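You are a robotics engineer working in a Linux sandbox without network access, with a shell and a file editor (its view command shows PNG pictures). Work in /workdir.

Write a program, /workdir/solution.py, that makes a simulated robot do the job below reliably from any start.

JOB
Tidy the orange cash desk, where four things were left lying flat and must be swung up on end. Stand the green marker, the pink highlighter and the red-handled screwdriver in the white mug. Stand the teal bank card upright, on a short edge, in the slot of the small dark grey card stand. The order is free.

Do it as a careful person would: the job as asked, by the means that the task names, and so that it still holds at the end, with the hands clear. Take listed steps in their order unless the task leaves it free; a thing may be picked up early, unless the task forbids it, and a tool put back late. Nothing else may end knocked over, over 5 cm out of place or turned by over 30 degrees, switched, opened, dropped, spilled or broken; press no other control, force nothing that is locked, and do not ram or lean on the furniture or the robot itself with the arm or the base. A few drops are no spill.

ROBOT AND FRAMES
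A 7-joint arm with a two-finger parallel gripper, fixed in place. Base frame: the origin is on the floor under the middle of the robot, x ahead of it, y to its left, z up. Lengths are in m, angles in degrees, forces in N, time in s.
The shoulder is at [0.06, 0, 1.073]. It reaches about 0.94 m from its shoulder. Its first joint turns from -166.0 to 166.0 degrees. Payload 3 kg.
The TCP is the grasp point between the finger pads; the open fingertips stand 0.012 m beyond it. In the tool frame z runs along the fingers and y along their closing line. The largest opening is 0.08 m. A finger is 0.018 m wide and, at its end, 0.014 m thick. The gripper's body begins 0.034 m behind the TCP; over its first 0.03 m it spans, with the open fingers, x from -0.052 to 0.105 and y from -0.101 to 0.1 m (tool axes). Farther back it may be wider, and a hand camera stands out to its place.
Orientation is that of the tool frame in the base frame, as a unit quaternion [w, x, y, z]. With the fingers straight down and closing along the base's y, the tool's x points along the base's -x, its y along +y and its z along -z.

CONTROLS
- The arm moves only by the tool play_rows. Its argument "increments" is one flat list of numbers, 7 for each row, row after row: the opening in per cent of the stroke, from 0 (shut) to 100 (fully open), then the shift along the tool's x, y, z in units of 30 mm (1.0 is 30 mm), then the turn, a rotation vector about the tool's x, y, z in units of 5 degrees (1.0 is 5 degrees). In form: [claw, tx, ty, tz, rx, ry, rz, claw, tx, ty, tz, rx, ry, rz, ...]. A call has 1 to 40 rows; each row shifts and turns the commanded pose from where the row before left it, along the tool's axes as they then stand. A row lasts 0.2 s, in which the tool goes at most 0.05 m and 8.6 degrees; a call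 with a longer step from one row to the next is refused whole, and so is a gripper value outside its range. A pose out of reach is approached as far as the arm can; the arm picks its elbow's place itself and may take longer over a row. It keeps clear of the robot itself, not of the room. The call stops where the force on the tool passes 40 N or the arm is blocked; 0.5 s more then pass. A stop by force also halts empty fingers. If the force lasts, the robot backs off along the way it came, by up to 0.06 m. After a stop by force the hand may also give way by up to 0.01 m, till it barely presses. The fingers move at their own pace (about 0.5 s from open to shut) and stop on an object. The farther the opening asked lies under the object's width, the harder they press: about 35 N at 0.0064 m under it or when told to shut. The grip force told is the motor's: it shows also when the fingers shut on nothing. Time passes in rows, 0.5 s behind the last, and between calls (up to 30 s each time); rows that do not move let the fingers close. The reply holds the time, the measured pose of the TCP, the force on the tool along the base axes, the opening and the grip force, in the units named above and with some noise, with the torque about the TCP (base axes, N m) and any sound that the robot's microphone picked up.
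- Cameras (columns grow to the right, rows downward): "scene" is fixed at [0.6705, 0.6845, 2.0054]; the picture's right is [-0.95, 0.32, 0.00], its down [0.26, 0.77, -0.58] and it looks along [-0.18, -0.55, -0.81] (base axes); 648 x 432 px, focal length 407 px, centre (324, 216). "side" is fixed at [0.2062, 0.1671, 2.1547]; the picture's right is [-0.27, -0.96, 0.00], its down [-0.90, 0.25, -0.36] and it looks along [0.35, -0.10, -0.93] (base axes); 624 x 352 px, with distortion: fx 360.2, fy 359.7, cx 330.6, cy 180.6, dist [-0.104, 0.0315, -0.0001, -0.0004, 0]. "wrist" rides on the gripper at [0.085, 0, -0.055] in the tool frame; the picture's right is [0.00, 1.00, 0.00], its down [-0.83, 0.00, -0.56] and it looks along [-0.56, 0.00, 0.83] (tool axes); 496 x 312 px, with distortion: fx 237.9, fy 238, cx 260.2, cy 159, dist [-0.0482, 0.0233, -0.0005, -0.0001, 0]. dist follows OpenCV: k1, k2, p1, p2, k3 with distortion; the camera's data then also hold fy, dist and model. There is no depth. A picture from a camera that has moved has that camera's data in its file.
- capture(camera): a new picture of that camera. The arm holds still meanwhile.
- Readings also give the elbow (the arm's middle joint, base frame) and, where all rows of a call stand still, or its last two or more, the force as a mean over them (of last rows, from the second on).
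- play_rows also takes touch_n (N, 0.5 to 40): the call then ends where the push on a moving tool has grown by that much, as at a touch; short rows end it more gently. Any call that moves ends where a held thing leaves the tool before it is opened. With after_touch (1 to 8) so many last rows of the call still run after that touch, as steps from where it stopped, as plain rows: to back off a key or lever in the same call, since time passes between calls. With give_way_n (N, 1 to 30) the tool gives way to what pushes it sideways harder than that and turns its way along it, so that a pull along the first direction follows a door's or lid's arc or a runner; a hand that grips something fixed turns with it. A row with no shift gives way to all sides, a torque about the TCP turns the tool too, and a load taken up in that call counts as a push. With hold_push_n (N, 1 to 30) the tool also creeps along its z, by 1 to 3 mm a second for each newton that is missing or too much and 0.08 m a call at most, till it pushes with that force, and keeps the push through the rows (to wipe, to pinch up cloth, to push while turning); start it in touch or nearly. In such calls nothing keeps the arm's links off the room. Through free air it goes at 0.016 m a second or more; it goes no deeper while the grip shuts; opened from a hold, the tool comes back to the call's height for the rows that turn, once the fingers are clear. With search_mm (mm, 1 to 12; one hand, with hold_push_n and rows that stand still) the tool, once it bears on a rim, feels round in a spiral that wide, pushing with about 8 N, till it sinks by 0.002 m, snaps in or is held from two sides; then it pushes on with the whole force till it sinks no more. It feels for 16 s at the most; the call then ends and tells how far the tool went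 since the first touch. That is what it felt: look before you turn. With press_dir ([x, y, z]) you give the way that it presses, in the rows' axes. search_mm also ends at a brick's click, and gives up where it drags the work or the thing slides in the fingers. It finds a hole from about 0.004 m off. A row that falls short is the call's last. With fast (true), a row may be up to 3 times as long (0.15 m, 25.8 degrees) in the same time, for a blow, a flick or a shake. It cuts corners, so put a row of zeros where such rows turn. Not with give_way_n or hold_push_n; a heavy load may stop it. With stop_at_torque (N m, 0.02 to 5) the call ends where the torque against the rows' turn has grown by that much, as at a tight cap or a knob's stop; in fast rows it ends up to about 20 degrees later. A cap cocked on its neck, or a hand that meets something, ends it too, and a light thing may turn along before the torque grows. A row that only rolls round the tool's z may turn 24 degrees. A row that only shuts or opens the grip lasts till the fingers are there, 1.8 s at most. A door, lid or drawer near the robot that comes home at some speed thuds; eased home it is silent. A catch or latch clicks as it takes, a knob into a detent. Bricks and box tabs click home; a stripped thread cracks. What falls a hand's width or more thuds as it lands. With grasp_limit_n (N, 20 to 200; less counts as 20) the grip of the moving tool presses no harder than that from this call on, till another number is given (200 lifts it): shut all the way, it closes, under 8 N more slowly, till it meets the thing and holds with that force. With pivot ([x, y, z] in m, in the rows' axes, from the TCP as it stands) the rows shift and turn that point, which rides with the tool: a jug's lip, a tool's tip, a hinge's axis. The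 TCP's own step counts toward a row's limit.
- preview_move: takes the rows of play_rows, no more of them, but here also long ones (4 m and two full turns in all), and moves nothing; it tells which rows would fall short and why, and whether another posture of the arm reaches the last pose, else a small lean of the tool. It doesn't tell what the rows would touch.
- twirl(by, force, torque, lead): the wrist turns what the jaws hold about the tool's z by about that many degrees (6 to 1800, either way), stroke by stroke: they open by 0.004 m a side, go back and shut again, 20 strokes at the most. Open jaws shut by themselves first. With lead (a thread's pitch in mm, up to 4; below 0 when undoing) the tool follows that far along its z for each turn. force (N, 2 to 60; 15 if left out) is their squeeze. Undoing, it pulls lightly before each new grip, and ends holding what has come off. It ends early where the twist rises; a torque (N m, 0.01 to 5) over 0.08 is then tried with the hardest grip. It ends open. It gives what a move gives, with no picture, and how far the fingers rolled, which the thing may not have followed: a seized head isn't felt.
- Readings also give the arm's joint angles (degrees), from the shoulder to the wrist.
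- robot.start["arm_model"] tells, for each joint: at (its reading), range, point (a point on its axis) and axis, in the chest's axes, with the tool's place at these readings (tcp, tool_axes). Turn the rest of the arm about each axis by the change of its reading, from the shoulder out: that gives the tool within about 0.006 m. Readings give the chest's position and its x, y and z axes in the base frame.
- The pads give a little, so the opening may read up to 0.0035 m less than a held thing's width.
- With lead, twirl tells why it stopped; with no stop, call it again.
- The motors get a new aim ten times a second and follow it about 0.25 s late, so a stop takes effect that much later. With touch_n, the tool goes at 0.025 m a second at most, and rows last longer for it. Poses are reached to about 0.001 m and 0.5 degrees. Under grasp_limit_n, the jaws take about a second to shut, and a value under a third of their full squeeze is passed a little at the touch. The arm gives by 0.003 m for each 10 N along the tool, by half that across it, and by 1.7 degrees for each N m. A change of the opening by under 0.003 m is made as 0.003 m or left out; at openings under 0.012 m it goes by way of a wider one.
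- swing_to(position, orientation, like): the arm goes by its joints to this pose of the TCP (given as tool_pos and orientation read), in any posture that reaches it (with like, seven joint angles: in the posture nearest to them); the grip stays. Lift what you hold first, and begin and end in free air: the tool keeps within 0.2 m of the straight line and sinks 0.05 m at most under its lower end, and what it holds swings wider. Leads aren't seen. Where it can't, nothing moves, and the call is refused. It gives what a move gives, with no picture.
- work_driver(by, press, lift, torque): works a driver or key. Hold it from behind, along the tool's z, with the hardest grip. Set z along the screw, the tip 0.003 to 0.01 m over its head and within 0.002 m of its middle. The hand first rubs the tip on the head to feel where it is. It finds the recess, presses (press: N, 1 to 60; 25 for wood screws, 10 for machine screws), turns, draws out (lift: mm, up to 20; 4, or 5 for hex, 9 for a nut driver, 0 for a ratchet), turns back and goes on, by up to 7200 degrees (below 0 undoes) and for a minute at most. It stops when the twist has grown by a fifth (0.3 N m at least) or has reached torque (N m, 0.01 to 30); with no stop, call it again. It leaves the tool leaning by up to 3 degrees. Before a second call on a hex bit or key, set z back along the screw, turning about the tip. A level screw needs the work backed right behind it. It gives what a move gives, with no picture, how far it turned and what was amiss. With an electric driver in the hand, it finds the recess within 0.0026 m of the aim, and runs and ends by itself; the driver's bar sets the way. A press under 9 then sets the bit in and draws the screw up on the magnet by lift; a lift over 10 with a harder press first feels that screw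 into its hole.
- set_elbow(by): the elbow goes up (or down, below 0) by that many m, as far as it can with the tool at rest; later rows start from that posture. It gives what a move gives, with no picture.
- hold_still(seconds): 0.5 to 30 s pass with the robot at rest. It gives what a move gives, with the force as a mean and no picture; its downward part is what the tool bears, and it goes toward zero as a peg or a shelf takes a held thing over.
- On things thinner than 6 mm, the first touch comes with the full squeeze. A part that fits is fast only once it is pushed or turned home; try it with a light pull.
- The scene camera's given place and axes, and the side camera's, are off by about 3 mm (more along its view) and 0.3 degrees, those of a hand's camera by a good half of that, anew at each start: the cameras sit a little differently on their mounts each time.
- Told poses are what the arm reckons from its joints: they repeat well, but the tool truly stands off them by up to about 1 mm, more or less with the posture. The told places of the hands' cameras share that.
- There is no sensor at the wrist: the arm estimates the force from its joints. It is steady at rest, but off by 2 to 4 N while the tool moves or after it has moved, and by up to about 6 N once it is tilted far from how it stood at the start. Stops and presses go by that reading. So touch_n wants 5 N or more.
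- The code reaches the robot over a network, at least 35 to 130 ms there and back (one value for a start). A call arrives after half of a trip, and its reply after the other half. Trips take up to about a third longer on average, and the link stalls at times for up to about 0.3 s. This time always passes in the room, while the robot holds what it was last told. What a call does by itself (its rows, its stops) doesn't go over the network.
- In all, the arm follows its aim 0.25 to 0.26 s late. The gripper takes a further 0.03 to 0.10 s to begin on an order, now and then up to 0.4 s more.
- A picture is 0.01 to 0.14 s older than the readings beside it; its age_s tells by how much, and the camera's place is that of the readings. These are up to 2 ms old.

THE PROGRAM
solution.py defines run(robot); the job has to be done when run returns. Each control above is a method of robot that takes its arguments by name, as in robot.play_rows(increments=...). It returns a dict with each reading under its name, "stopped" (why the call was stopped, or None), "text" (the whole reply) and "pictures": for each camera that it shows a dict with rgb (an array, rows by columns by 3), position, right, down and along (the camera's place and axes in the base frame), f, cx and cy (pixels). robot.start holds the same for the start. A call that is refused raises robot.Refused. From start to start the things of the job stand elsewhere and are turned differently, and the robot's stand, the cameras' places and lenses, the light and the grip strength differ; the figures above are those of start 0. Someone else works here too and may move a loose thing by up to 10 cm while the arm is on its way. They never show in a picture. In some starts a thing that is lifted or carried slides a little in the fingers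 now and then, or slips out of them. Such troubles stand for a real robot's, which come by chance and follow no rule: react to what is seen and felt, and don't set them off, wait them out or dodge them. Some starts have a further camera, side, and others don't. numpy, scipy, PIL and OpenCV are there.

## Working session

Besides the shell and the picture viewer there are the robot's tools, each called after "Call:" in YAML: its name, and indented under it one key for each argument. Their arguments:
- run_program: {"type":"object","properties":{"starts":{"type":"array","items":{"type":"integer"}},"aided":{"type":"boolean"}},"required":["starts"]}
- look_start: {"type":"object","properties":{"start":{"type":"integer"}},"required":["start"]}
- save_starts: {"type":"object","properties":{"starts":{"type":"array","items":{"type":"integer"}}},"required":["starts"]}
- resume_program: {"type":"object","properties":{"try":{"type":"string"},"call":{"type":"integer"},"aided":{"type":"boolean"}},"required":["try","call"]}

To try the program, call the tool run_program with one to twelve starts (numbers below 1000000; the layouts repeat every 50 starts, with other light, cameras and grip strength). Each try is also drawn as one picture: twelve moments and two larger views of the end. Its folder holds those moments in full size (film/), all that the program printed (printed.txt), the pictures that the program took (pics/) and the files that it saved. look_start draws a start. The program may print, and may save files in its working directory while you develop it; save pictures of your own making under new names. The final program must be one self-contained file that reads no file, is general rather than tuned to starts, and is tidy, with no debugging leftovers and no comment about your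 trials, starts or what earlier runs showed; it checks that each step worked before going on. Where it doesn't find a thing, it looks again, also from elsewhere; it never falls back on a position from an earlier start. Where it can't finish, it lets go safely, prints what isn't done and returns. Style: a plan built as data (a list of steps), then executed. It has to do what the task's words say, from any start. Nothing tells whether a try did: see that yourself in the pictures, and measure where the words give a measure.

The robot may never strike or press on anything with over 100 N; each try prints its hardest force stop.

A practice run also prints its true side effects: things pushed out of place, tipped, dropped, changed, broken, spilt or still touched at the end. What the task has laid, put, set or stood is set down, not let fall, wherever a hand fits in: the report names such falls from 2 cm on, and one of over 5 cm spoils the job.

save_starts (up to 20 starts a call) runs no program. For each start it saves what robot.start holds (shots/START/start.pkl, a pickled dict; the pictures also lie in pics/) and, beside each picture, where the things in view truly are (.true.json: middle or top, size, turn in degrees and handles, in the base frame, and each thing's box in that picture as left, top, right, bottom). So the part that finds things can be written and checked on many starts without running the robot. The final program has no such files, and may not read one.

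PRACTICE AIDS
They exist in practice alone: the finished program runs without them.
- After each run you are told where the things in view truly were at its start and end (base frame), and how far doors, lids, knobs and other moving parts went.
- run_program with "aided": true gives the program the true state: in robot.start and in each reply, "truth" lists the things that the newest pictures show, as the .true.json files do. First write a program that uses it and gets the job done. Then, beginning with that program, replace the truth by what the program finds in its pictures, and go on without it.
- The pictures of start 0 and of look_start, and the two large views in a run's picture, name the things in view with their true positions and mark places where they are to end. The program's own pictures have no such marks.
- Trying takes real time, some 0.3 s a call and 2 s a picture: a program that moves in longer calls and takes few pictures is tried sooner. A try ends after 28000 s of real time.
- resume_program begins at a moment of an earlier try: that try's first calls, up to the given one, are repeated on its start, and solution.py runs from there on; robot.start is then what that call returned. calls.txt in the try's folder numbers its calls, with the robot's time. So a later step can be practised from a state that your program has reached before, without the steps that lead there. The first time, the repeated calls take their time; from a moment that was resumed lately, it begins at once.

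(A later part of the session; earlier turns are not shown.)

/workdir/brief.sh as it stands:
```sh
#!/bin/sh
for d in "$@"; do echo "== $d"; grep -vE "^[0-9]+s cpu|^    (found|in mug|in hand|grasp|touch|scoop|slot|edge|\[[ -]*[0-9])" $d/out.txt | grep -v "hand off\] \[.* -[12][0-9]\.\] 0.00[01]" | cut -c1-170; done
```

Call:
run_program:
  starts: [52,58,59,69,73,21,30,68,70,71]
  aided: true

```text
start 52: the program ran to its end; ended at 421 s after 288 calls; force stops 0; side effects: none; picture: runs/040_start52/film.png
truly, at the start (base frame, m): marker pen middle [0.283, 0.628, 1.119], turned 3.0 degrees; mug middle [0.257, 0.826, 1.157], turned 92.0 degrees; highlighter middle [0.425, 0.59, 1.118], turned 125.0 degrees; cross screwdriver middle [0.328, 0.462, 1.117], turned -45.0 degrees; bank card middle [0.037, 0.511, 1.11], turned -45.0 degrees; payment card stand first well top [0.428, 0.209, 1.122], turned -45.0 degrees; card terminal clear key middle [0.266, 0.296, 1.153], slid to -0.0 (shut 0.0, open 0.003); card terminal seven key middle [0.284, 0.314, 1.153], slid to -0.0 (shut 0.0, open 0.003); card terminal zero key middle [0.284, 0.277, 1.153], slid to -0.0 (shut 0.0, open 0.003); card terminal four key middle [0.303, 0.332, 1.153], slid to -0.0 (shut 0.0, open 0.003); card terminal eight key middle [0.303, 0.296, 1.153], slid to -0.0 (shut 0.0, open 0.003); card terminal enter key middle [0.303, 0.259, 1.153], slid to -0.0 (shut 0.0, open 0.003); card terminal five key middle [0.321, 0.314, 1.153], slid to -0.0 (shut 0.0, open 0.003); card terminal one key middle [0.321, 0.351, 1.153], slid to -0.0 (shut 0.0, open 0.003); card terminal nine key middle [0.321, 0.277, 1.153], slid to -0.0 (shut 0.0, open 0.003); card terminal two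 key middle [0.339, 0.332, 1.153], slid to -0.0 (shut 0.0, open 0.003)
truly, at the end (base frame, m): marker pen middle [0.26, 0.796, 1.18], turned 121.0 degrees; mug middle [0.257, 0.826, 1.157], turned 91.0 degrees; highlighter middle [0.244, 0.792, 1.176], turned 122.0 degrees; cross screwdriver middle [0.247, 0.818, 1.178], turned -170.0 degrees; bank card middle [0.425, 0.209, 1.165], turned 135.0 degrees; payment card stand first well top [0.426, 0.211, 1.122], turned -45.0 degrees; card terminal one key middle [0.321, 0.351, 1.153], slid to -0.0 (shut 0.0, open 0.003); card terminal four key middle [0.303, 0.332, 1.153], slid to -0.0 (shut 0.0, open 0.003); card terminal two key middle [0.339, 0.332, 1.153], slid to -0.0 (shut 0.0, open 0.003); card terminal middle [0.343, 0.336, 1.141], turned -45.0 degrees; cash desk upper drawer middle [0.387, 0.691, 0.926], slid to 0.0 (shut 0.0, open 0.328); card terminal five key middle [0.321, 0.314, 1.153], slid to -0.0 (shut 0.0, open 0.003); card terminal seven key middle [0.284, 0.314, 1.153], slid to -0.0 (shut 0.0, open 0.003); card terminal three key middle [0.358, 0.314, 1.153], slid to -0.0 (shut 0.0, open 0.003); card terminal eight key middle [0.303, 0.296, 1.153], slid to -0.0 (shut 0.0, open 0.003); card terminal six key middle [0.339, 0.296, 1.153], slid to -0.0 (shut 0.0, open 0.003)
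truly, parts that move: card terminal clear key slides from 0 (shut) to 3 (open) mm: -0 at the start, -0 to -0 on the way, -0 at the end; card terminal seven key slides from 0 (shut) to 3 (open) mm: -0 at the start, -0 to -0 on the way, -0 at the end; card terminal zero key slides from 0 (shut) to 3 (open) mm: -0 at the start, -0 to -0 on the way, -0 at the end; card terminal four key slides from 0 (shut) to 3 (open) mm: -0 at the start, -0 to -0 on the way, -0 at the end; card terminal eight key slides from 0 (shut) to 3 (open) mm: -0 at the start, -0 to -0 on the way, -0 at the end; card terminal enter key slides from 0 (shut) to 3 (open) mm: -0 at the start, -0 to -0 on the way, -0 at the end; card terminal five key slides from 0 (shut) to 3 (open) mm: -0 at the start, -0 to -0 on the way, -0 at the end; card terminal one key slides from 0 (shut) to 3 (open) mm: -0 at the start, -0 to -0 on the way, -0 at the end

start 58: the program ran to its end; ended at 370 s after 254 calls; force stops 0; side effects: none; picture: runs/040_start58/film.png
truly, at the start (base frame, m): marker pen middle [0.643, 0.229, 1.119], turned -146.0 degrees; mug middle [0.667, 0.419, 1.157], turned 152.0 degrees; highlighter middle [0.446, 0.268, 1.118], turned -53.0 degrees; cross screwdriver middle [0.559, 0.145, 1.117], turned -90.0 degrees; bank card middle [0.387, 0.385, 1.11], turned -90.0 degrees; payment card stand first well top [0.45, -0.105, 1.122], turned -90.0 degrees; card terminal enter key middle [0.397, 0.019, 1.153], slid to -0.0 (shut 0.0, open 0.003); payment card stand middle [0.45, -0.105, 1.131], turned -90.0 degrees; card terminal nine key middle [0.423, 0.019, 1.153], slid to -0.0 (shut 0.0, open 0.003); card terminal six key middle [0.449, 0.019, 1.153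], slid to -0.0 (shut 0.0, open 0.003); card terminal three key middle [0.475, 0.019, 1.153], slid to -0.0 (shut 0.0, open 0.003); card terminal zero key middle [0.397, 0.045, 1.153], slid to -0.0 (shut 0.0, open 0.003); card terminal eight key middle [0.423, 0.045, 1.153], slid to -0.0 (shut 0.0, open 0.003); card terminal five key middle [0.449, 0.045, 1.153], slid to -0.0 (shut 0.0, open 0.003); card terminal two key middle [0.475, 0.045, 1.153], slid to -0.0 (shut 0.0, open 0.003); card terminal clear key middle [0.397, 0.071, 1.153], slid to -0.0 (shut 0.0, open 0.003)
truly, at the end (base frame, m): marker pen middle [0.704, 0.398, 1.185], turned -39.0 degrees; mug middle [0.667, 0.419, 1.157], turned 152.0 degrees; highlighter middle [0.684, 0.434, 1.178], turned -90.0 degrees; cross screwdriver middle [0.66, 0.4, 1.187], turned 168.0 degrees; bank card middle [0.451, -0.106, 1.165], turned 90.0 degrees; payment card stand first well top [0.45, -0.107, 1.122], turned -90.0 degrees; card terminal one key middle [0.475, 0.071, 1.153], slid to -0.0 (shut 0.0, open 0.003); card terminal four key middle [0.449, 0.071, 1.153], slid to -0.0 (shut 0.0, open 0.003); card terminal seven key middle [0.423, 0.071, 1.153], slid to -0.0 (shut 0.0, open 0.003); card terminal two key middle [0.475, 0.045, 1.153], slid to -0.0 (shut 0.0, open 0.003); card terminal clear key middle [0.397, 0.071, 1.153], slid to -0.0 (shut 0.0, open 0.003); card terminal five key middle [0.449, 0.045, 1.153], slid to -0.0 (shut 0.0, open 0.003); card terminal middle [0.48, 0.045, 1.141], turned -90.0 degrees; card terminal eight key middle [0.423, 0.045, 1.153], slid to -0.0 (shut 0.0, open 0.003); card terminal three key middle [0.475, 0.019, 1.153], slid to -0.0 (shut 0.0, open 0.003)
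truly, parts that move: card terminal enter key slides from 0 (shut) to 3 (open) mm: -0 at the start, -0 to -0 on the way, -0 at the end; card terminal nine key slides from 0 (shut) to 3 (open) mm: -0 at the start, -0 to -0 on the way, -0 at the end; card terminal six key slides from 0 (shut) to 3 (open) mm: -0 at the start, -0 to -0 on the way, -0 at the end; card terminal three key slides from 0 (shut) to 3 (open) mm: -0 at the start, -0 to -0 on the way, -0 at the end; card terminal zero key slides from 0 (shut) to 3 (open) mm: -0 at the start, -0 to -0 on the way, -0 at the end; card terminal eight key slides from 0 (shut) to 3 (open) mm: -0 at the start, -0 to -0 on the way, -0 at the end; card terminal five key slides from 0 (shut) to 3 (open) mm: -0 at the start, -0 to -0 on the way, -0 at the end; card terminal two key slides from 0 (shut) to 3 (open) mm: -0 at the start, -0 to -0 on the way, -0 at the end

start 59: the program ran to its end; ended at 363 s after 258 calls; force stops 0; side effects: none; picture: runs/040_start59/film.png
truly, at the start (base frame, m): marker pen middle [0.142, 0.607, 1.119], turned -115.0 degrees; mug middle [0.246, 0.813, 1.157], turned -60.0 degrees; highlighter middle [0.457, 0.58, 1.118], turned 69.0 degrees; cross screwdriver middle [0.328, 0.462, 1.117], turned -45.0 degrees; bank card middle [0.037, 0.511, 1.11], turned -45.0 degrees; payment card stand first well top [0.428, 0.209, 1.122], turned -45.0 degrees
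truly, at the end (base frame, m): marker pen middle [0.259, 0.817, 1.185], turned -36.0 degrees; mug middle [0.246, 0.813, 1.157], turned -60.0 degrees; highlighter middle [0.22, 0.842, 1.178], turned -34.0 degrees; cross screwdriver middle [0.22, 0.81, 1.187], turned -155.0 degrees; bank card middle [0.428, 0.211, 1.165], turned 135.0 degrees; payment card stand first well top [0.426, 0.21, 1.122], turned -45.0 degrees; card terminal one key middle [0.321, 0.351, 1.153], slid to -0.0 (shut 0.0, open 0.003); card terminal four key middle [0.303, 0.332, 1.153], slid to -0.0 (shut 0.0, open 0.003); card terminal two key middle [0.339, 0.332, 1.153], slid to -0.0 (shut 0.0, open 0.003); card terminal middle [0.343, 0.336, 1.141], turned -45.0 degrees
truly, parts that move: card terminal clear key slides from 0 (shut) to 3 (open) mm: -0 at the start, -0 to -0 on the way, -0 at the end; card terminal seven key slides from 0 (shut) to 3 (open) mm: -0 at the start, -0 to -0 on the way, -0 at the end; card terminal four key slides from 0 (shut) to 3 (open) mm: -0 at the start, -0 to -0 on the way, -0 at the end; card terminal one key slides from 0 (shut) to 3 (open) mm: -0 at the start, -0 to -0 on the way, -0 at the end; card terminal zero key slides from 0 (shut) to 3 (open) mm: -0 at the start, -0 to -0 on the way, -0 at the end; card terminal eight key slides from 0 (shut) to 3 (open) mm: -0 at the start, -0 to -0 on the way, -0 at the end; card terminal five key slides from 0 (shut) to 3 (open) mm: -0 at the start, -0 to -0 on the way, -0 at the end; card terminal two key slides from 0 (shut) to 3 (open) mm: -0 at the start, -0 to -0 on the way, -0 at the end

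start 69: the program ran to its end; ended at 507 s after 357 calls; force stops 0; side effects: none; picture: runs/040_start69/film.png
truly, at the start (base frame, m): marker pen middle [0.463, 0.28, 1.119], turned -74.0 degrees; mug middle [0.499, 0.563, 1.157], turned -88.0 degrees; highlighter middle [0.698, 0.398, 1.118], turned -118.0 degrees; cross screwdriver middle [0.609, 0.195, 1.117], turned -90.0 degrees; bank card middle [0.437, 0.435, 1.11], turned -90.0 degrees; payment card stand first well top [0.5, -0.055, 1.122], turned -90.0 degrees; card terminal clear key middle [0.447, 0.121, 1.153], slid to -0.0 (shut 0.0, open 0.003); card terminal seven key middle [0.473, 0.121, 1.153], slid to -0.0 (shut 0.0, open 0.003); card terminal zero key middle [0.447, 0.095, 1.153], slid to -0.0 (shut 0.0, open 0.003); card terminal eight key middle [0.473, 0.095, 1.153], slid to -0.0 (shut 0.0, open 0.003); card terminal four key middle [0.499, 0.121, 1.153], slid to -0.0 (shut 0.0, open 0.003); card terminal enter key middle [0.447, 0.069, 1.153], slid to -0.0 (shut 0.0, open 0.003); card terminal five key middle [0.499, 0.095, 1.153], slid to -0.0 (shut 0.0, open 0.003); card terminal nine key middle [0.473, 0.069, 1.153], slid to -0.0 (shut 0.0, open 0.003); card terminal one key middle [0.525, 0.121, 1.153], slid to -0.0 (shut 0.0, open 0.003); card terminal six key middle [0.499, 0.069, 1.153], slid to -0.0 (shut 0.0, open 0.003)
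truly, at the end (base frame, m): marker pen middle [0.52, 0.574, 1.185], turned 162.0 degrees; mug middle [0.499, 0.563, 1.157], turned -88.0 degrees; highlighter middle [0.492, 0.603, 1.178], turned 108.0 degrees; cross screwdriver middle [0.496, 0.555, 1.188], turned 112.0 degrees; bank card middle [0.624, -0.06, 1.11], turned 20.0 degrees; payment card stand first well top [0.5, -0.055, 1.122], turned -90.0 degrees; card terminal one key middle [0.525, 0.121, 1.153], slid to -0.0 (shut 0.0, open 0.003); card terminal four key middle [0.499, 0.121, 1.153], slid to -0.0 (shut 0.0, open 0.003); card terminal seven key middle [0.473, 0.121, 1.153], slid to -0.0 (shut 0.0, open 0.003); card terminal clear key middle [0.447, 0.121, 1.153], slid to -0.0 (shut 0.0, open 0.003); card terminal two key middle [0.525, 0.095, 1.153], slid to -0.0 (shut 0.0, open 0.003); card terminal five key middle [0.499, 0.095, 1.153], slid to -0.0 (shut 0.0, open 0.003); card terminal eight key middle [0.473, 0.095, 1.153], slid to -0.0 (shut 0.0, open 0.003); card terminal zero key middle [0.447, 0.095, 1.153], slid to -0.0 (shut 0.0, open 0.003); card terminal middle [0.53, 0.095, 1.141], turned -90.0 degrees; card terminal three key middle [0.525, 0.069, 1.153], slid to -0.0 (shut 0.0, open 0.003)
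truly, parts that move: card terminal clear key slides from 0 (shut) to 3 (open) mm: -0 at the start, -0 to -0 on the way, -0 at the end; card terminal seven key slides from 0 (shut) to 3 (open) mm: -0 at the start, -0 to -0 on the way, -0 at the end; card terminal zero key slides from 0 (shut) to 3 (open) mm: -0 at the start, -0 to -0 on the way, -0 at the end; card terminal eight key slides from 0 (shut) to 3 (open) mm: -0 at the start, -0 to -0 on the way, -0 at the end; card terminal four key slides from 0 (shut) to 3 (open) mm: -0 at the start, -0 to -0 on the way, -0 at the end; card terminal enter key slides from 0 (shut) to 3 (open) mm: -0 at the start, -0 to -0 on the way, -0 at the end; card terminal five key slides from 0 (shut) to 3 (open) mm: -0 at the start, -0 to -0 on the way, -0 at the end; card terminal nine key slides from 0 (shut) to 3 (open) mm: -0 at the start, -0 to -0 on the way, -0 at the end

start 73: the program ran to its end; ended at 838 s after 563 calls; force stops 0; side effects: none; picture: runs/040_start73/film.png
truly, at the start (base frame, m): marker pen middle [0.683, 0.3, 1.119], turned 0.0 degrees; mug middle [0.799, 0.437, 1.157], turned 153.0 degrees; highlighter middle [0.722, 0.2, 1.118], turned -173.0 degrees; cross screwdriver middle [0.659, 0.095, 1.117], turned -90.0 degrees; bank card middle [0.487, 0.335, 1.11], turned -90.0 degrees; payment card stand first well top [0.55, -0.155, 1.122], turned -90.0 degrees; card terminal clear key middle [0.497, 0.021, 1.153], slid to -0.0 (shut 0.0, open 0.003); card terminal zero key middle [0.497, -0.005, 1.153], slid to -0.0 (shut 0.0, open 0.003); card terminal seven key middle [0.523, 0.021, 1.153], slid to -0.0 (shut 0.0, open 0.003); card terminal eight key middle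 [0.523, -0.005, 1.153], slid to -0.0 (shut 0.0, open 0.003); card terminal enter key middle [0.497, -0.031, 1.153], slid to -0.0 (shut 0.0, open 0.003); card terminal four key middle [0.549, 0.021, 1.153], slid to -0.0 (shut 0.0, open 0.003); card terminal nine key middle [0.523, -0.031, 1.153], slid to -0.0 (shut 0.0, open 0.003); card terminal five key middle [0.549, -0.005, 1.153], slid to -0.0 (shut 0.0, open 0.003); card terminal one key middle [0.575, 0.021, 1.153], slid to -0.0 (shut 0.0, open 0.003); card terminal six key middle [0.549, -0.031, 1.153], slid to -0.0 (shut 0.0, open 0.003)
truly, at the end (base frame, m): marker pen middle [0.806, 0.449, 1.185], turned -58.0 degrees; mug middle [0.799, 0.437, 1.157], turned 153.0 degrees; highlighter middle [0.831, 0.412, 1.178], turned -36.0 degrees; cross screwdriver middle [0.811, 0.422, 1.176], turned -124.0 degrees; bank card middle [0.549, -0.154, 1.165], turned 90.0 degrees; payment card stand first well top [0.55, -0.153, 1.122], turned -90.0 degrees
truly, parts that move: card terminal clear key slides from 0 (shut) to 3 (open) mm: -0 at the start, -0 to -0 on the way, -0 at the end; card terminal zero key slides from 0 (shut) to 3 (open) mm: -0 at the start, -0 to -0 on the way, -0 at the end; card terminal seven key slides from 0 (shut) to 3 (open) mm: -0 at the start, -0 to -0 on the way, -0 at the end; card terminal eight key slides from 0 (shut) to 3 (open) mm: -0 at the start, -0 to -0 on the way, -0 at the end; card terminal enter key slides from 0 (shut) to 3 (open) mm: -0 at the start, -0 to -0 on the way, -0 at the end; card terminal four key slides from 0 (shut) to 3 (open) mm: -0 at the start, -0 to -0 on the way, -0 at the end; card terminal nine key slides from 0 (shut) to 3 (open) mm: -0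 at the start, -0 to -0 on the way, -0 at the end; card terminal five key slides from 0 (shut) to 3 (open) mm: -0 at the start, -0 to -0 on the way, -0 at the end

start 21: the program ran to its end; ended at 356 s after 238 calls; force stops 0; side effects: none; picture: runs/040_start21/film.png
truly, at the start (base frame, m): marker pen middle [0.467, 0.213, 1.119], turned 79.0 degrees; mug middle [0.669, 0.283, 1.157], turned 61.0 degrees; highlighter middle [0.511, 0.369, 1.118], turned 92.0 degrees; cross screwdriver middle [0.559, 0.095, 1.117], turned -90.0 degrees; bank card middle [0.387, 0.335, 1.11], turned -90.0 degrees; payment card stand first well top [0.45, -0.155, 1.122], turned -90.0 degrees; card terminal clear key middle [0.397, 0.021, 1.153], slid to -0.0 (shut 0.0, open 0.003); card terminal zero key middle [0.397, -0.005, 1.153], slid to -0.0 (shut 0.0, open 0.003); card terminal enter key middle [0.397, -0.031, 1.153], slid to -0.0 (shut 0.0, open 0.003); card terminal seven key middle [0.423, 0.021, 1.153], slid to -0.0 (shut 0.0, open 0.003); card terminal eight key middle [0.423, -0.005, 1.153], slid to -0.0 (shut 0.0, open 0.003); card terminal nine key middle [0.423, -0.031, 1.153], slid to -0.0 (shut 0.0, open 0.003); card terminal four key middle [0.449, 0.021, 1.153], slid to -0.0 (shut 0.0, open 0.003); card terminal five key middle [0.449, -0.005, 1.153], slid to -0.0 (shut 0.0, open 0.003); card terminal six key middle [0.449, -0.031, 1.153], slid to -0.0 (shut 0.0, open 0.003); card terminal one key middle [0.475, 0.021, 1.153], slid to -0.0 (shut 0.0, open 0.003)
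truly, at the end (base frame, m): marker pen middle [0.664, 0.285, 1.183], turned 117.0 degrees; mug middle [0.669, 0.283, 1.157], turned 61.0 degrees; highlighter middle [0.646, 0.282, 1.178], turned 159.0 degrees; cross screwdriver middle [0.652, 0.261, 1.176], turned 40.0 degrees; bank card middle [0.45, -0.156, 1.165], turned 90.0 degrees; payment card stand first well top [0.45, -0.157, 1.122], turned -90.0 degrees; card terminal one key middle [0.475, 0.021, 1.153], slid to -0.0 (shut 0.0, open 0.003); card terminal four key middle [0.449, 0.021, 1.153], slid to -0.0 (shut 0.0, open 0.003); card terminal two key middle [0.475, -0.005, 1.153], slid to -0.0 (shut 0.0, open 0.003); card terminal middle [0.48, -0.005, 1.141], turned -90.0 degrees; card terminal five key middle [0.449, -0.005, 1.153], slid to -0.0 (shut 0.0, open 0.003); card terminal seven key middle [0.423, 0.021, 1.153], slid to -0.0 (shut 0.0, open 0.003); card terminal three key middle [0.475, -0.031, 1.153], slid to -0.0 (shut 0.0, open 0.003); card terminal eight key middle [0.423, -0.005, 1.153], slid to -0.0 (shut 0.0, open 0.003); card terminal six key middle [0.449, -0.031, 1.153], slid to -0.0 (shut 0.0, open 0.003); card terminal clear key middle [0.397, 0.021, 1.153], slid to -0.0 (shut 0.0, open 0.003)
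truly, parts that move: card terminal clear key slides from 0 (shut) to 3 (open) mm: -0 at the start, -0 to -0 on the way, -0 at the end; card terminal zero key slides from 0 (shut) to 3 (open) mm: -0 at the start, -0 to -0 on the way, -0 at the end; card terminal enter key slides from 0 (shut) to 3 (open) mm: -0 at the start, -0 to -0 on the way, -0 at the end; card terminal seven key slides from 0 (shut) to 3 (open) mm: -0 at the start, -0 to -0 on the way, -0 at the end; card terminal eight key slides from 0 (shut) to 3 (open) mm: -0 at the start, -0 to -0 on the way, -0 at the end; card terminal nine key slides from 0 (shut) to 3 (open) mm: -0 at the start, -0 to -0 on the way, -0 at the end; card terminal four key slides from 0 (shut) to 3 (open) mm: -0 at the start, -0 to -0 on the way, -0 at the end; card terminal five key slides from 0 (shut) to 3 (open) mm: -0 at the start, -0 to -0 on the way, -0 at the end

start 30: the program ran to its end; ended at 390 s after 273 calls; force stops 0; side effects: none; picture: runs/040_start30/film.png
truly, at the start (base frame, m): marker pen middle [0.684, 0.349, 1.119], turned 89.0 degrees; mug middle [0.795, 0.335, 1.157], turned -140.0 degrees; highlighter middle [0.717, 0.191, 1.118], turned -179.0 degrees; cross screwdriver middle [0.659, 0.145, 1.117], turned -90.0 degrees; bank card middle [0.487, 0.385, 1.11], turned -90.0 degrees; payment card stand first well top [0.55, -0.105, 1.122], turned -90.0 degrees; card terminal enter key middle [0.497, 0.019, 1.153], slid to -0.0 (shut 0.0, open 0.003); card terminal zero key middle [0.497, 0.045, 1.153], slid to -0.0 (shut 0.0, open 0.003); card terminal nine key middle [0.523, 0.019, 1.153], slid to -0.0 (shut 0.0, open 0.003); card terminal eight key middle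 [0.523, 0.045, 1.153], slid to -0.0 (shut 0.0, open 0.003); card terminal clear key middle [0.497, 0.071, 1.153], slid to -0.0 (shut 0.0, open 0.003); card terminal six key middle [0.549, 0.019, 1.153], slid to -0.0 (shut 0.0, open 0.003); card terminal seven key middle [0.523, 0.071, 1.153], slid to -0.0 (shut 0.0, open 0.003); card terminal five key middle [0.549, 0.045, 1.153], slid to -0.0 (shut 0.0, open 0.003); card terminal three key middle [0.575, 0.019, 1.153], slid to -0.0 (shut 0.0, open 0.003); card terminal four key middle [0.549, 0.071, 1.153], slid to -0.0 (shut 0.0, open 0.003)
truly, at the end (base frame, m): marker pen middle [0.806, 0.327, 1.184], turned 82.0 degrees; mug middle [0.795, 0.335, 1.157], turned -140.0 degrees; highlighter middle [0.808, 0.37, 1.178], turned 108.0 degrees; cross screwdriver middle [0.786, 0.359, 1.188], turned 101.0 degrees; bank card middle [0.551, -0.102, 1.165], turned 91.0 degrees; payment card stand first well top [0.55, -0.102, 1.122], turned -90.0 degrees; card terminal one key middle [0.575, 0.071, 1.153], slid to -0.0 (shut 0.0, open 0.003); card terminal four key middle [0.549, 0.071, 1.153], slid to -0.0 (shut 0.0, open 0.003); card terminal seven key middle [0.523, 0.071, 1.153], slid to -0.0 (shut 0.0, open 0.003); card terminal two key middle [0.575, 0.045, 1.153], slid to -0.0 (shut 0.0, open 0.003); card terminal clear key middle [0.497, 0.071, 1.153], slid to -0.0 (shut 0.0, open 0.003); card terminal five key middle [0.549, 0.045, 1.153], slid to -0.0 (shut 0.0, open 0.003); card terminal middle [0.58, 0.045, 1.141], turned -90.0 degrees; card terminal eight key middle [0.523, 0.045, 1.153], slid to -0.0 (shut 0.0, open 0.003); card terminal three key middle [0.575, 0.019, 1.153], slid to -0.0 (shut 0.0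, open 0.003); card terminal zero key middle [0.497, 0.045, 1.153], slid to -0.0 (shut 0.0, open 0.003)
truly, parts that move: card terminal enter key slides from 0 (shut) to 3 (open) mm: -0 at the start, -0 to -0 on the way, -0 at the end; card terminal zero key slides from 0 (shut) to 3 (open) mm: -0 at the start, -0 to -0 on the way, -0 at the end; card terminal nine key slides from 0 (shut) to 3 (open) mm: -0 at the start, -0 to -0 on the way, -0 at the end; card terminal eight key slides from 0 (shut) to 3 (open) mm: -0 at the start, -0 to -0 on the way, -0 at the end; card terminal clear key slides from 0 (shut) to 3 (open) mm: -0 at the start, -0 to -0 on the way, -0 at the end; card terminal six key slides from 0 (shut) to 3 (open) mm: -0 at the start, -0 to -0 on the way, -0 at the end; card terminal seven key slides from 0 (shut) to 3 (open) mm: -0 at the start, -0 to -0 on the way, -0 at the end; card terminal five key slides from 0 (shut) to 3 (open) mm: -0 at the start, -0 to -0 on the way, -0 at the end

start 68: the program ran to its end; ended at 594 s after 418 calls; force stops 0; side effects: none; picture: runs/040_start68/film.png
truly, at the start (base frame, m): marker pen middle [0.659, 0.251, 1.119], turned 177.0 degrees; mug middle [0.622, 0.498, 1.157], turned 103.0 degrees; highlighter middle [0.711, 0.148, 1.118], turned -147.0 degrees; cross screwdriver middle [0.559, 0.145, 1.117], turned -90.0 degrees; bank card middle [0.387, 0.385, 1.11], turned -90.0 degrees; payment card stand first well top [0.45, -0.105, 1.122], turned -90.0 degrees
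truly, at the end (base frame, m): marker pen middle [0.619, 0.496, 1.184], turned 43.0 degrees; mug middle [0.622, 0.498, 1.157], turned 103.0 degrees; highlighter middle [0.648, 0.471, 1.178], turned -41.0 degrees; cross screwdriver middle [0.602, 0.469, 1.188], turned 165.0 degrees; bank card middle [0.449, -0.105, 1.165], turned 90.0 degrees; payment card stand first well top [0.45, -0.105, 1.122], turned -90.0 degrees; card terminal one key middle [0.475, 0.071, 1.153], slid to -0.0 (shut 0.0, open 0.003); card terminal four key middle [0.449, 0.071, 1.153], slid to -0.0 (shut 0.0, open 0.003); card terminal seven key middle [0.423, 0.071, 1.153], slid to -0.0 (shut 0.0, open 0.003); card terminal two key middle [0.475, 0.045, 1.153], slid to -0.0 (shut 0.0, open 0.003); card terminal middle [0.48, 0.045, 1.141], turned -90.0 degrees; card terminal five key middle [0.449, 0.045, 1.153], slid to -0.0 (shut 0.0, open 0.003); card terminal clear key middle [0.397, 0.071, 1.153], slid to -0.0 (shut 0.0, open 0.003); card terminal eight key middle [0.423, 0.045, 1.153], slid to -0.0 (shut 0.0, open 0.003); card terminal three key middle [0.475, 0.019, 1.153], slid to -0.0 (shut 0.0, open 0.003); card terminal six key middle [0.449, 0.019, 1.153], slid to -0.0 (shut 0.0, open 0.003)
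truly, parts that move: card terminal clear key slides from 0 (shut) to 3 (open) mm: -0 at the start, -0 to -0 on the way, -0 at the end; card terminal seven key slides from 0 (shut) to 3 (open) mm: -0 at the start, -0 to -0 on the way, -0 at the end; card terminal zero key slides from 0 (shut) to 3 (open) mm: -0 at the start, -0 to -0 on the way, -0 at the end; card terminal four key slides from 0 (shut) to 3 (open) mm: -0 at the start, -0 to -0 on the way, -0 at the end; card terminal eight key slides from 0 (shut) to 3 (open) mm: -0 at the start, -0 to -0 on the way, -0 at the end; card terminal one key slides from 0 (shut) to 3 (open) mm: -0 at the start, -0 to -0 on the way, -0 at the end; card terminal enter key slides from 0 (shut) to 3 (open) mm: -0 at the start, -0 to -0 on the way, -0 at the end; card terminal five key slides from 0 (shut) to 3 (open) mm: -0 at the start, -0 to -0 on the way, -0 at the end

start 70: the program ran to its end; ended at 767 s after 622 calls; force stops 0; side effects: bank card on the floor; picture: runs/040_start70/film.png
truly, at the start (base frame, m): marker pen middle [0.494, 0.291, 1.119], turned 158.0 degrees; mug middle [0.795, 0.317, 1.157], turned -162.0 degrees; highlighter middle [0.655, 0.305, 1.118], turned -31.0 degrees; cross screwdriver middle [0.609, 0.145, 1.117], turned -90.0 degrees; bank card middle [0.437, 0.385, 1.11], turned -90.0 degrees; payment card stand first well top [0.5, -0.105, 1.122], turned -90.0 degrees; card terminal zero key middle [0.447, 0.045, 1.153], slid to -0.0 (shut 0.0, open 0.003); card terminal enter key middle [0.447, 0.019, 1.153], slid to -0.0 (shut 0.0, open 0.003); card terminal clear key middle [0.447, 0.071, 1.153], slid to -0.0 (shut 0.0, open 0.003); card terminal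 eight key middle [0.473, 0.045, 1.153], slid to -0.0 (shut 0.0, open 0.003); card terminal nine key middle [0.473, 0.019, 1.153], slid to -0.0 (shut 0.0, open 0.003); card terminal seven key middle [0.473, 0.071, 1.153], slid to -0.0 (shut 0.0, open 0.003); card terminal five key middle [0.499, 0.045, 1.153], slid to -0.0 (shut 0.0, open 0.003); card terminal six key middle [0.499, 0.019, 1.153], slid to -0.0 (shut 0.0, open 0.003); card terminal four key middle [0.499, 0.071, 1.153], slid to -0.0 (shut 0.0, open 0.003); card terminal two key middle [0.525, 0.045, 1.153], slid to -0.0 (shut 0.0, open 0.003)
truly, at the end (base frame, m): marker pen middle [0.801, 0.345, 1.185], turned -64.0 degrees; mug middle [0.795, 0.317, 1.157], turned -162.0 degrees; highlighter middle [0.825, 0.314, 1.178], turned 42.0 degrees; cross screwdriver middle [0.789, 0.318, 1.187], turned 18.0 degrees; payment card stand first well top [0.5, -0.105, 1.122], turned -90.0 degrees; card terminal one key middle [0.525, 0.071, 1.153], slid to -0.0 (shut 0.0, open 0.003); card terminal two key middle [0.525, 0.045, 1.153], slid to -0.0 (shut 0.0, open 0.003); card terminal four key middle [0.499, 0.071, 1.153], slid to -0.0 (shut 0.0, open 0.003); card terminal middle [0.53, 0.045, 1.141], turned -90.0 degrees; card terminal three key middle [0.525, 0.019, 1.153], slid to -0.0 (shut 0.0, open 0.003); card terminal five key middle [0.499, 0.045, 1.153], slid to -0.0 (shut 0.0, open 0.003); card terminal seven key middle [0.473, 0.071, 1.153], slid to -0.0 (shut 0.0, open 0.003); card terminal six key middle [0.499, 0.019, 1.153], slid to -0.0 (shut 0.0, open 0.003); card terminal eight key middle [0.473, 0.045, 1.153], slid to -0.0 (shut 0.0, open 0.003); card terminal clear key middle [0.447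, 0.071, 1.153], slid to -0.0 (shut 0.0, open 0.003); card terminal nine key middle [0.473, 0.019, 1.153], slid to -0.0 (shut 0.0, open 0.003)
truly, parts that move: card terminal zero key slides from 0 (shut) to 3 (open) mm: -0 at the start, -0 to -0 on the way, -0 at the end; card terminal enter key slides from 0 (shut) to 3 (open) mm: -0 at the start, -0 to -0 on the way, -0 at the end; card terminal clear key slides from 0 (shut) to 3 (open) mm: -0 at the start, -0 to -0 on the way, -0 at the end; card terminal eight key slides from 0 (shut) to 3 (open) mm: -0 at the start, -0 to -0 on the way, -0 at the end; card terminal nine key slides from 0 (shut) to 3 (open) mm: -0 at the start, -0 to -0 on the way, -0 at the end; card terminal seven key slides from 0 (shut) to 3 (open) mm: -0 at the start, -0 to -0 on the way, -0 at the end; card terminal five key slides from 0 (shut) to 3 (open) mm: -0 at the start, -0 to -0 on the way, -0 at the end; card terminal six key slides from 0 (shut) to 3 (open) mm: -0 at the start, -0 to -0 on the way, -0 at the end

start 71: the program ran to its end; ended at 375 s after 243 calls; force stops 0; side effects: none; picture: runs/040_start71/film.png
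truly, at the start (base frame, m): marker pen middle [0.467, 0.213, 1.119], turned 79.0 degrees; mug middle [0.669, 0.283, 1.157], turned 61.0 degrees; highlighter middle [0.511, 0.369, 1.118], turned 92.0 degrees; cross screwdriver middle [0.559, 0.095, 1.117], turned -90.0 degrees; bank card middle [0.387, 0.335, 1.11], turned -90.0 degrees; payment card stand first well top [0.45, -0.155, 1.122], turned -90.0 degrees; card terminal clear key middle [0.397, 0.021, 1.153], slid to -0.0 (shut 0.0, open 0.003); card terminal seven key middle [0.423, 0.021, 1.153], slid to -0.0 (shut 0.0, open 0.003); card terminal four key middle [0.449, 0.021, 1.153], slid to -0.0 (shut 0.0, open 0.003); card terminal zero key middle [0.397, -0.005, 1.153], slid to -0.0 (shut 0.0, open 0.003); card terminal eight key middle [0.423, -0.005, 1.153], slid to -0.0 (shut 0.0, open 0.003); card terminal one key middle [0.475, 0.021, 1.153], slid to -0.0 (shut 0.0, open 0.003); card terminal five key middle [0.449, -0.005, 1.153], slid to -0.0 (shut 0.0, open 0.003); card terminal two key middle [0.475, -0.005, 1.153], slid to -0.0 (shut 0.0, open 0.003); card terminal enter key middle [0.397, -0.031, 1.153], slid to -0.0 (shut 0.0, open 0.003); card terminal nine key middle [0.423, -0.031, 1.153], slid to -0.0 (shut 0.0, open 0.003)
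truly, at the end (base frame, m): marker pen middle [0.681, 0.253, 1.185], turned -29.0 degrees; mug middle [0.669, 0.283, 1.157], turned 61.0 degrees; highlighter middle [0.664, 0.289, 1.178], turned 83.0 degrees; cross screwdriver middle [0.642, 0.247, 1.188], turned 70.0 degrees; bank card middle [0.45, -0.157, 1.165], turned 90.0 degrees; payment card stand first well top [0.45, -0.158, 1.122], turned -90.0 degrees; card terminal one key middle [0.475, 0.021, 1.153], slid to -0.0 (shut 0.0, open 0.003); card terminal four key middle [0.449, 0.021, 1.153], slid to -0.0 (shut 0.0, open 0.003); card terminal seven key middle [0.423, 0.021, 1.153], slid to -0.0 (shut 0.0, open 0.003); card terminal two key middle [0.475, -0.005, 1.153], slid to -0.0 (shut 0.0, open 0.003); card terminal clear key middle [0.397, 0.021, 1.153], slid to -0.0 (shut 0.0, open 0.003); card terminal five key middle [0.449, -0.005, 1.153], slid to -0.0 (shut 0.0, open 0.003); card terminal middle [0.48, -0.005, 1.141], turned -90.0 degrees; card terminal eight key middle [0.423, -0.005, 1.153], slid to -0.0 (shut 0.0, open 0.003); card terminal three key middle [0.475, -0.031, 1.153], slid to -0.0 (shut 0.0, open 0.003); card terminal zero key middle [0.397, -0.005, 1.153], slid to -0.0 (shut 0.0, open 0.003)
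truly, parts that move: card terminal clear key slides from 0 (shut) to 3 (open) mm: -0 at the start, -0 to -0 on the way, -0 at the end; card terminal seven key slides from 0 (shut) to 3 (open) mm: -0 at the start, -0 to -0 on the way, -0 at the end; card terminal four key slides from 0 (shut) to 3 (open) mm: -0 at the start, -0 to -0 on the way, -0 at the end; card terminal zero key slides from 0 (shut) to 3 (open) mm: -0 at the start, -0 to -0 on the way, -0 at the end; card terminal eight key slides from 0 (shut) to 3 (open) mm: -0 at the start, -0 to -0 on the way, -0 at the end; card terminal one key slides from 0 (shut) to 3 (open) mm: -0 at the start, -0 to -0 on the way, -0 at the end; card terminal five key slides from 0 (shut) to 3 (open) mm: -0 at the start, -0 to -0 on the way, -0 at the end; card terminal two key slides from 0 (shut) to 3 (open) mm: -0 at the start, -0 to -0 on the way, -0 at the end
```

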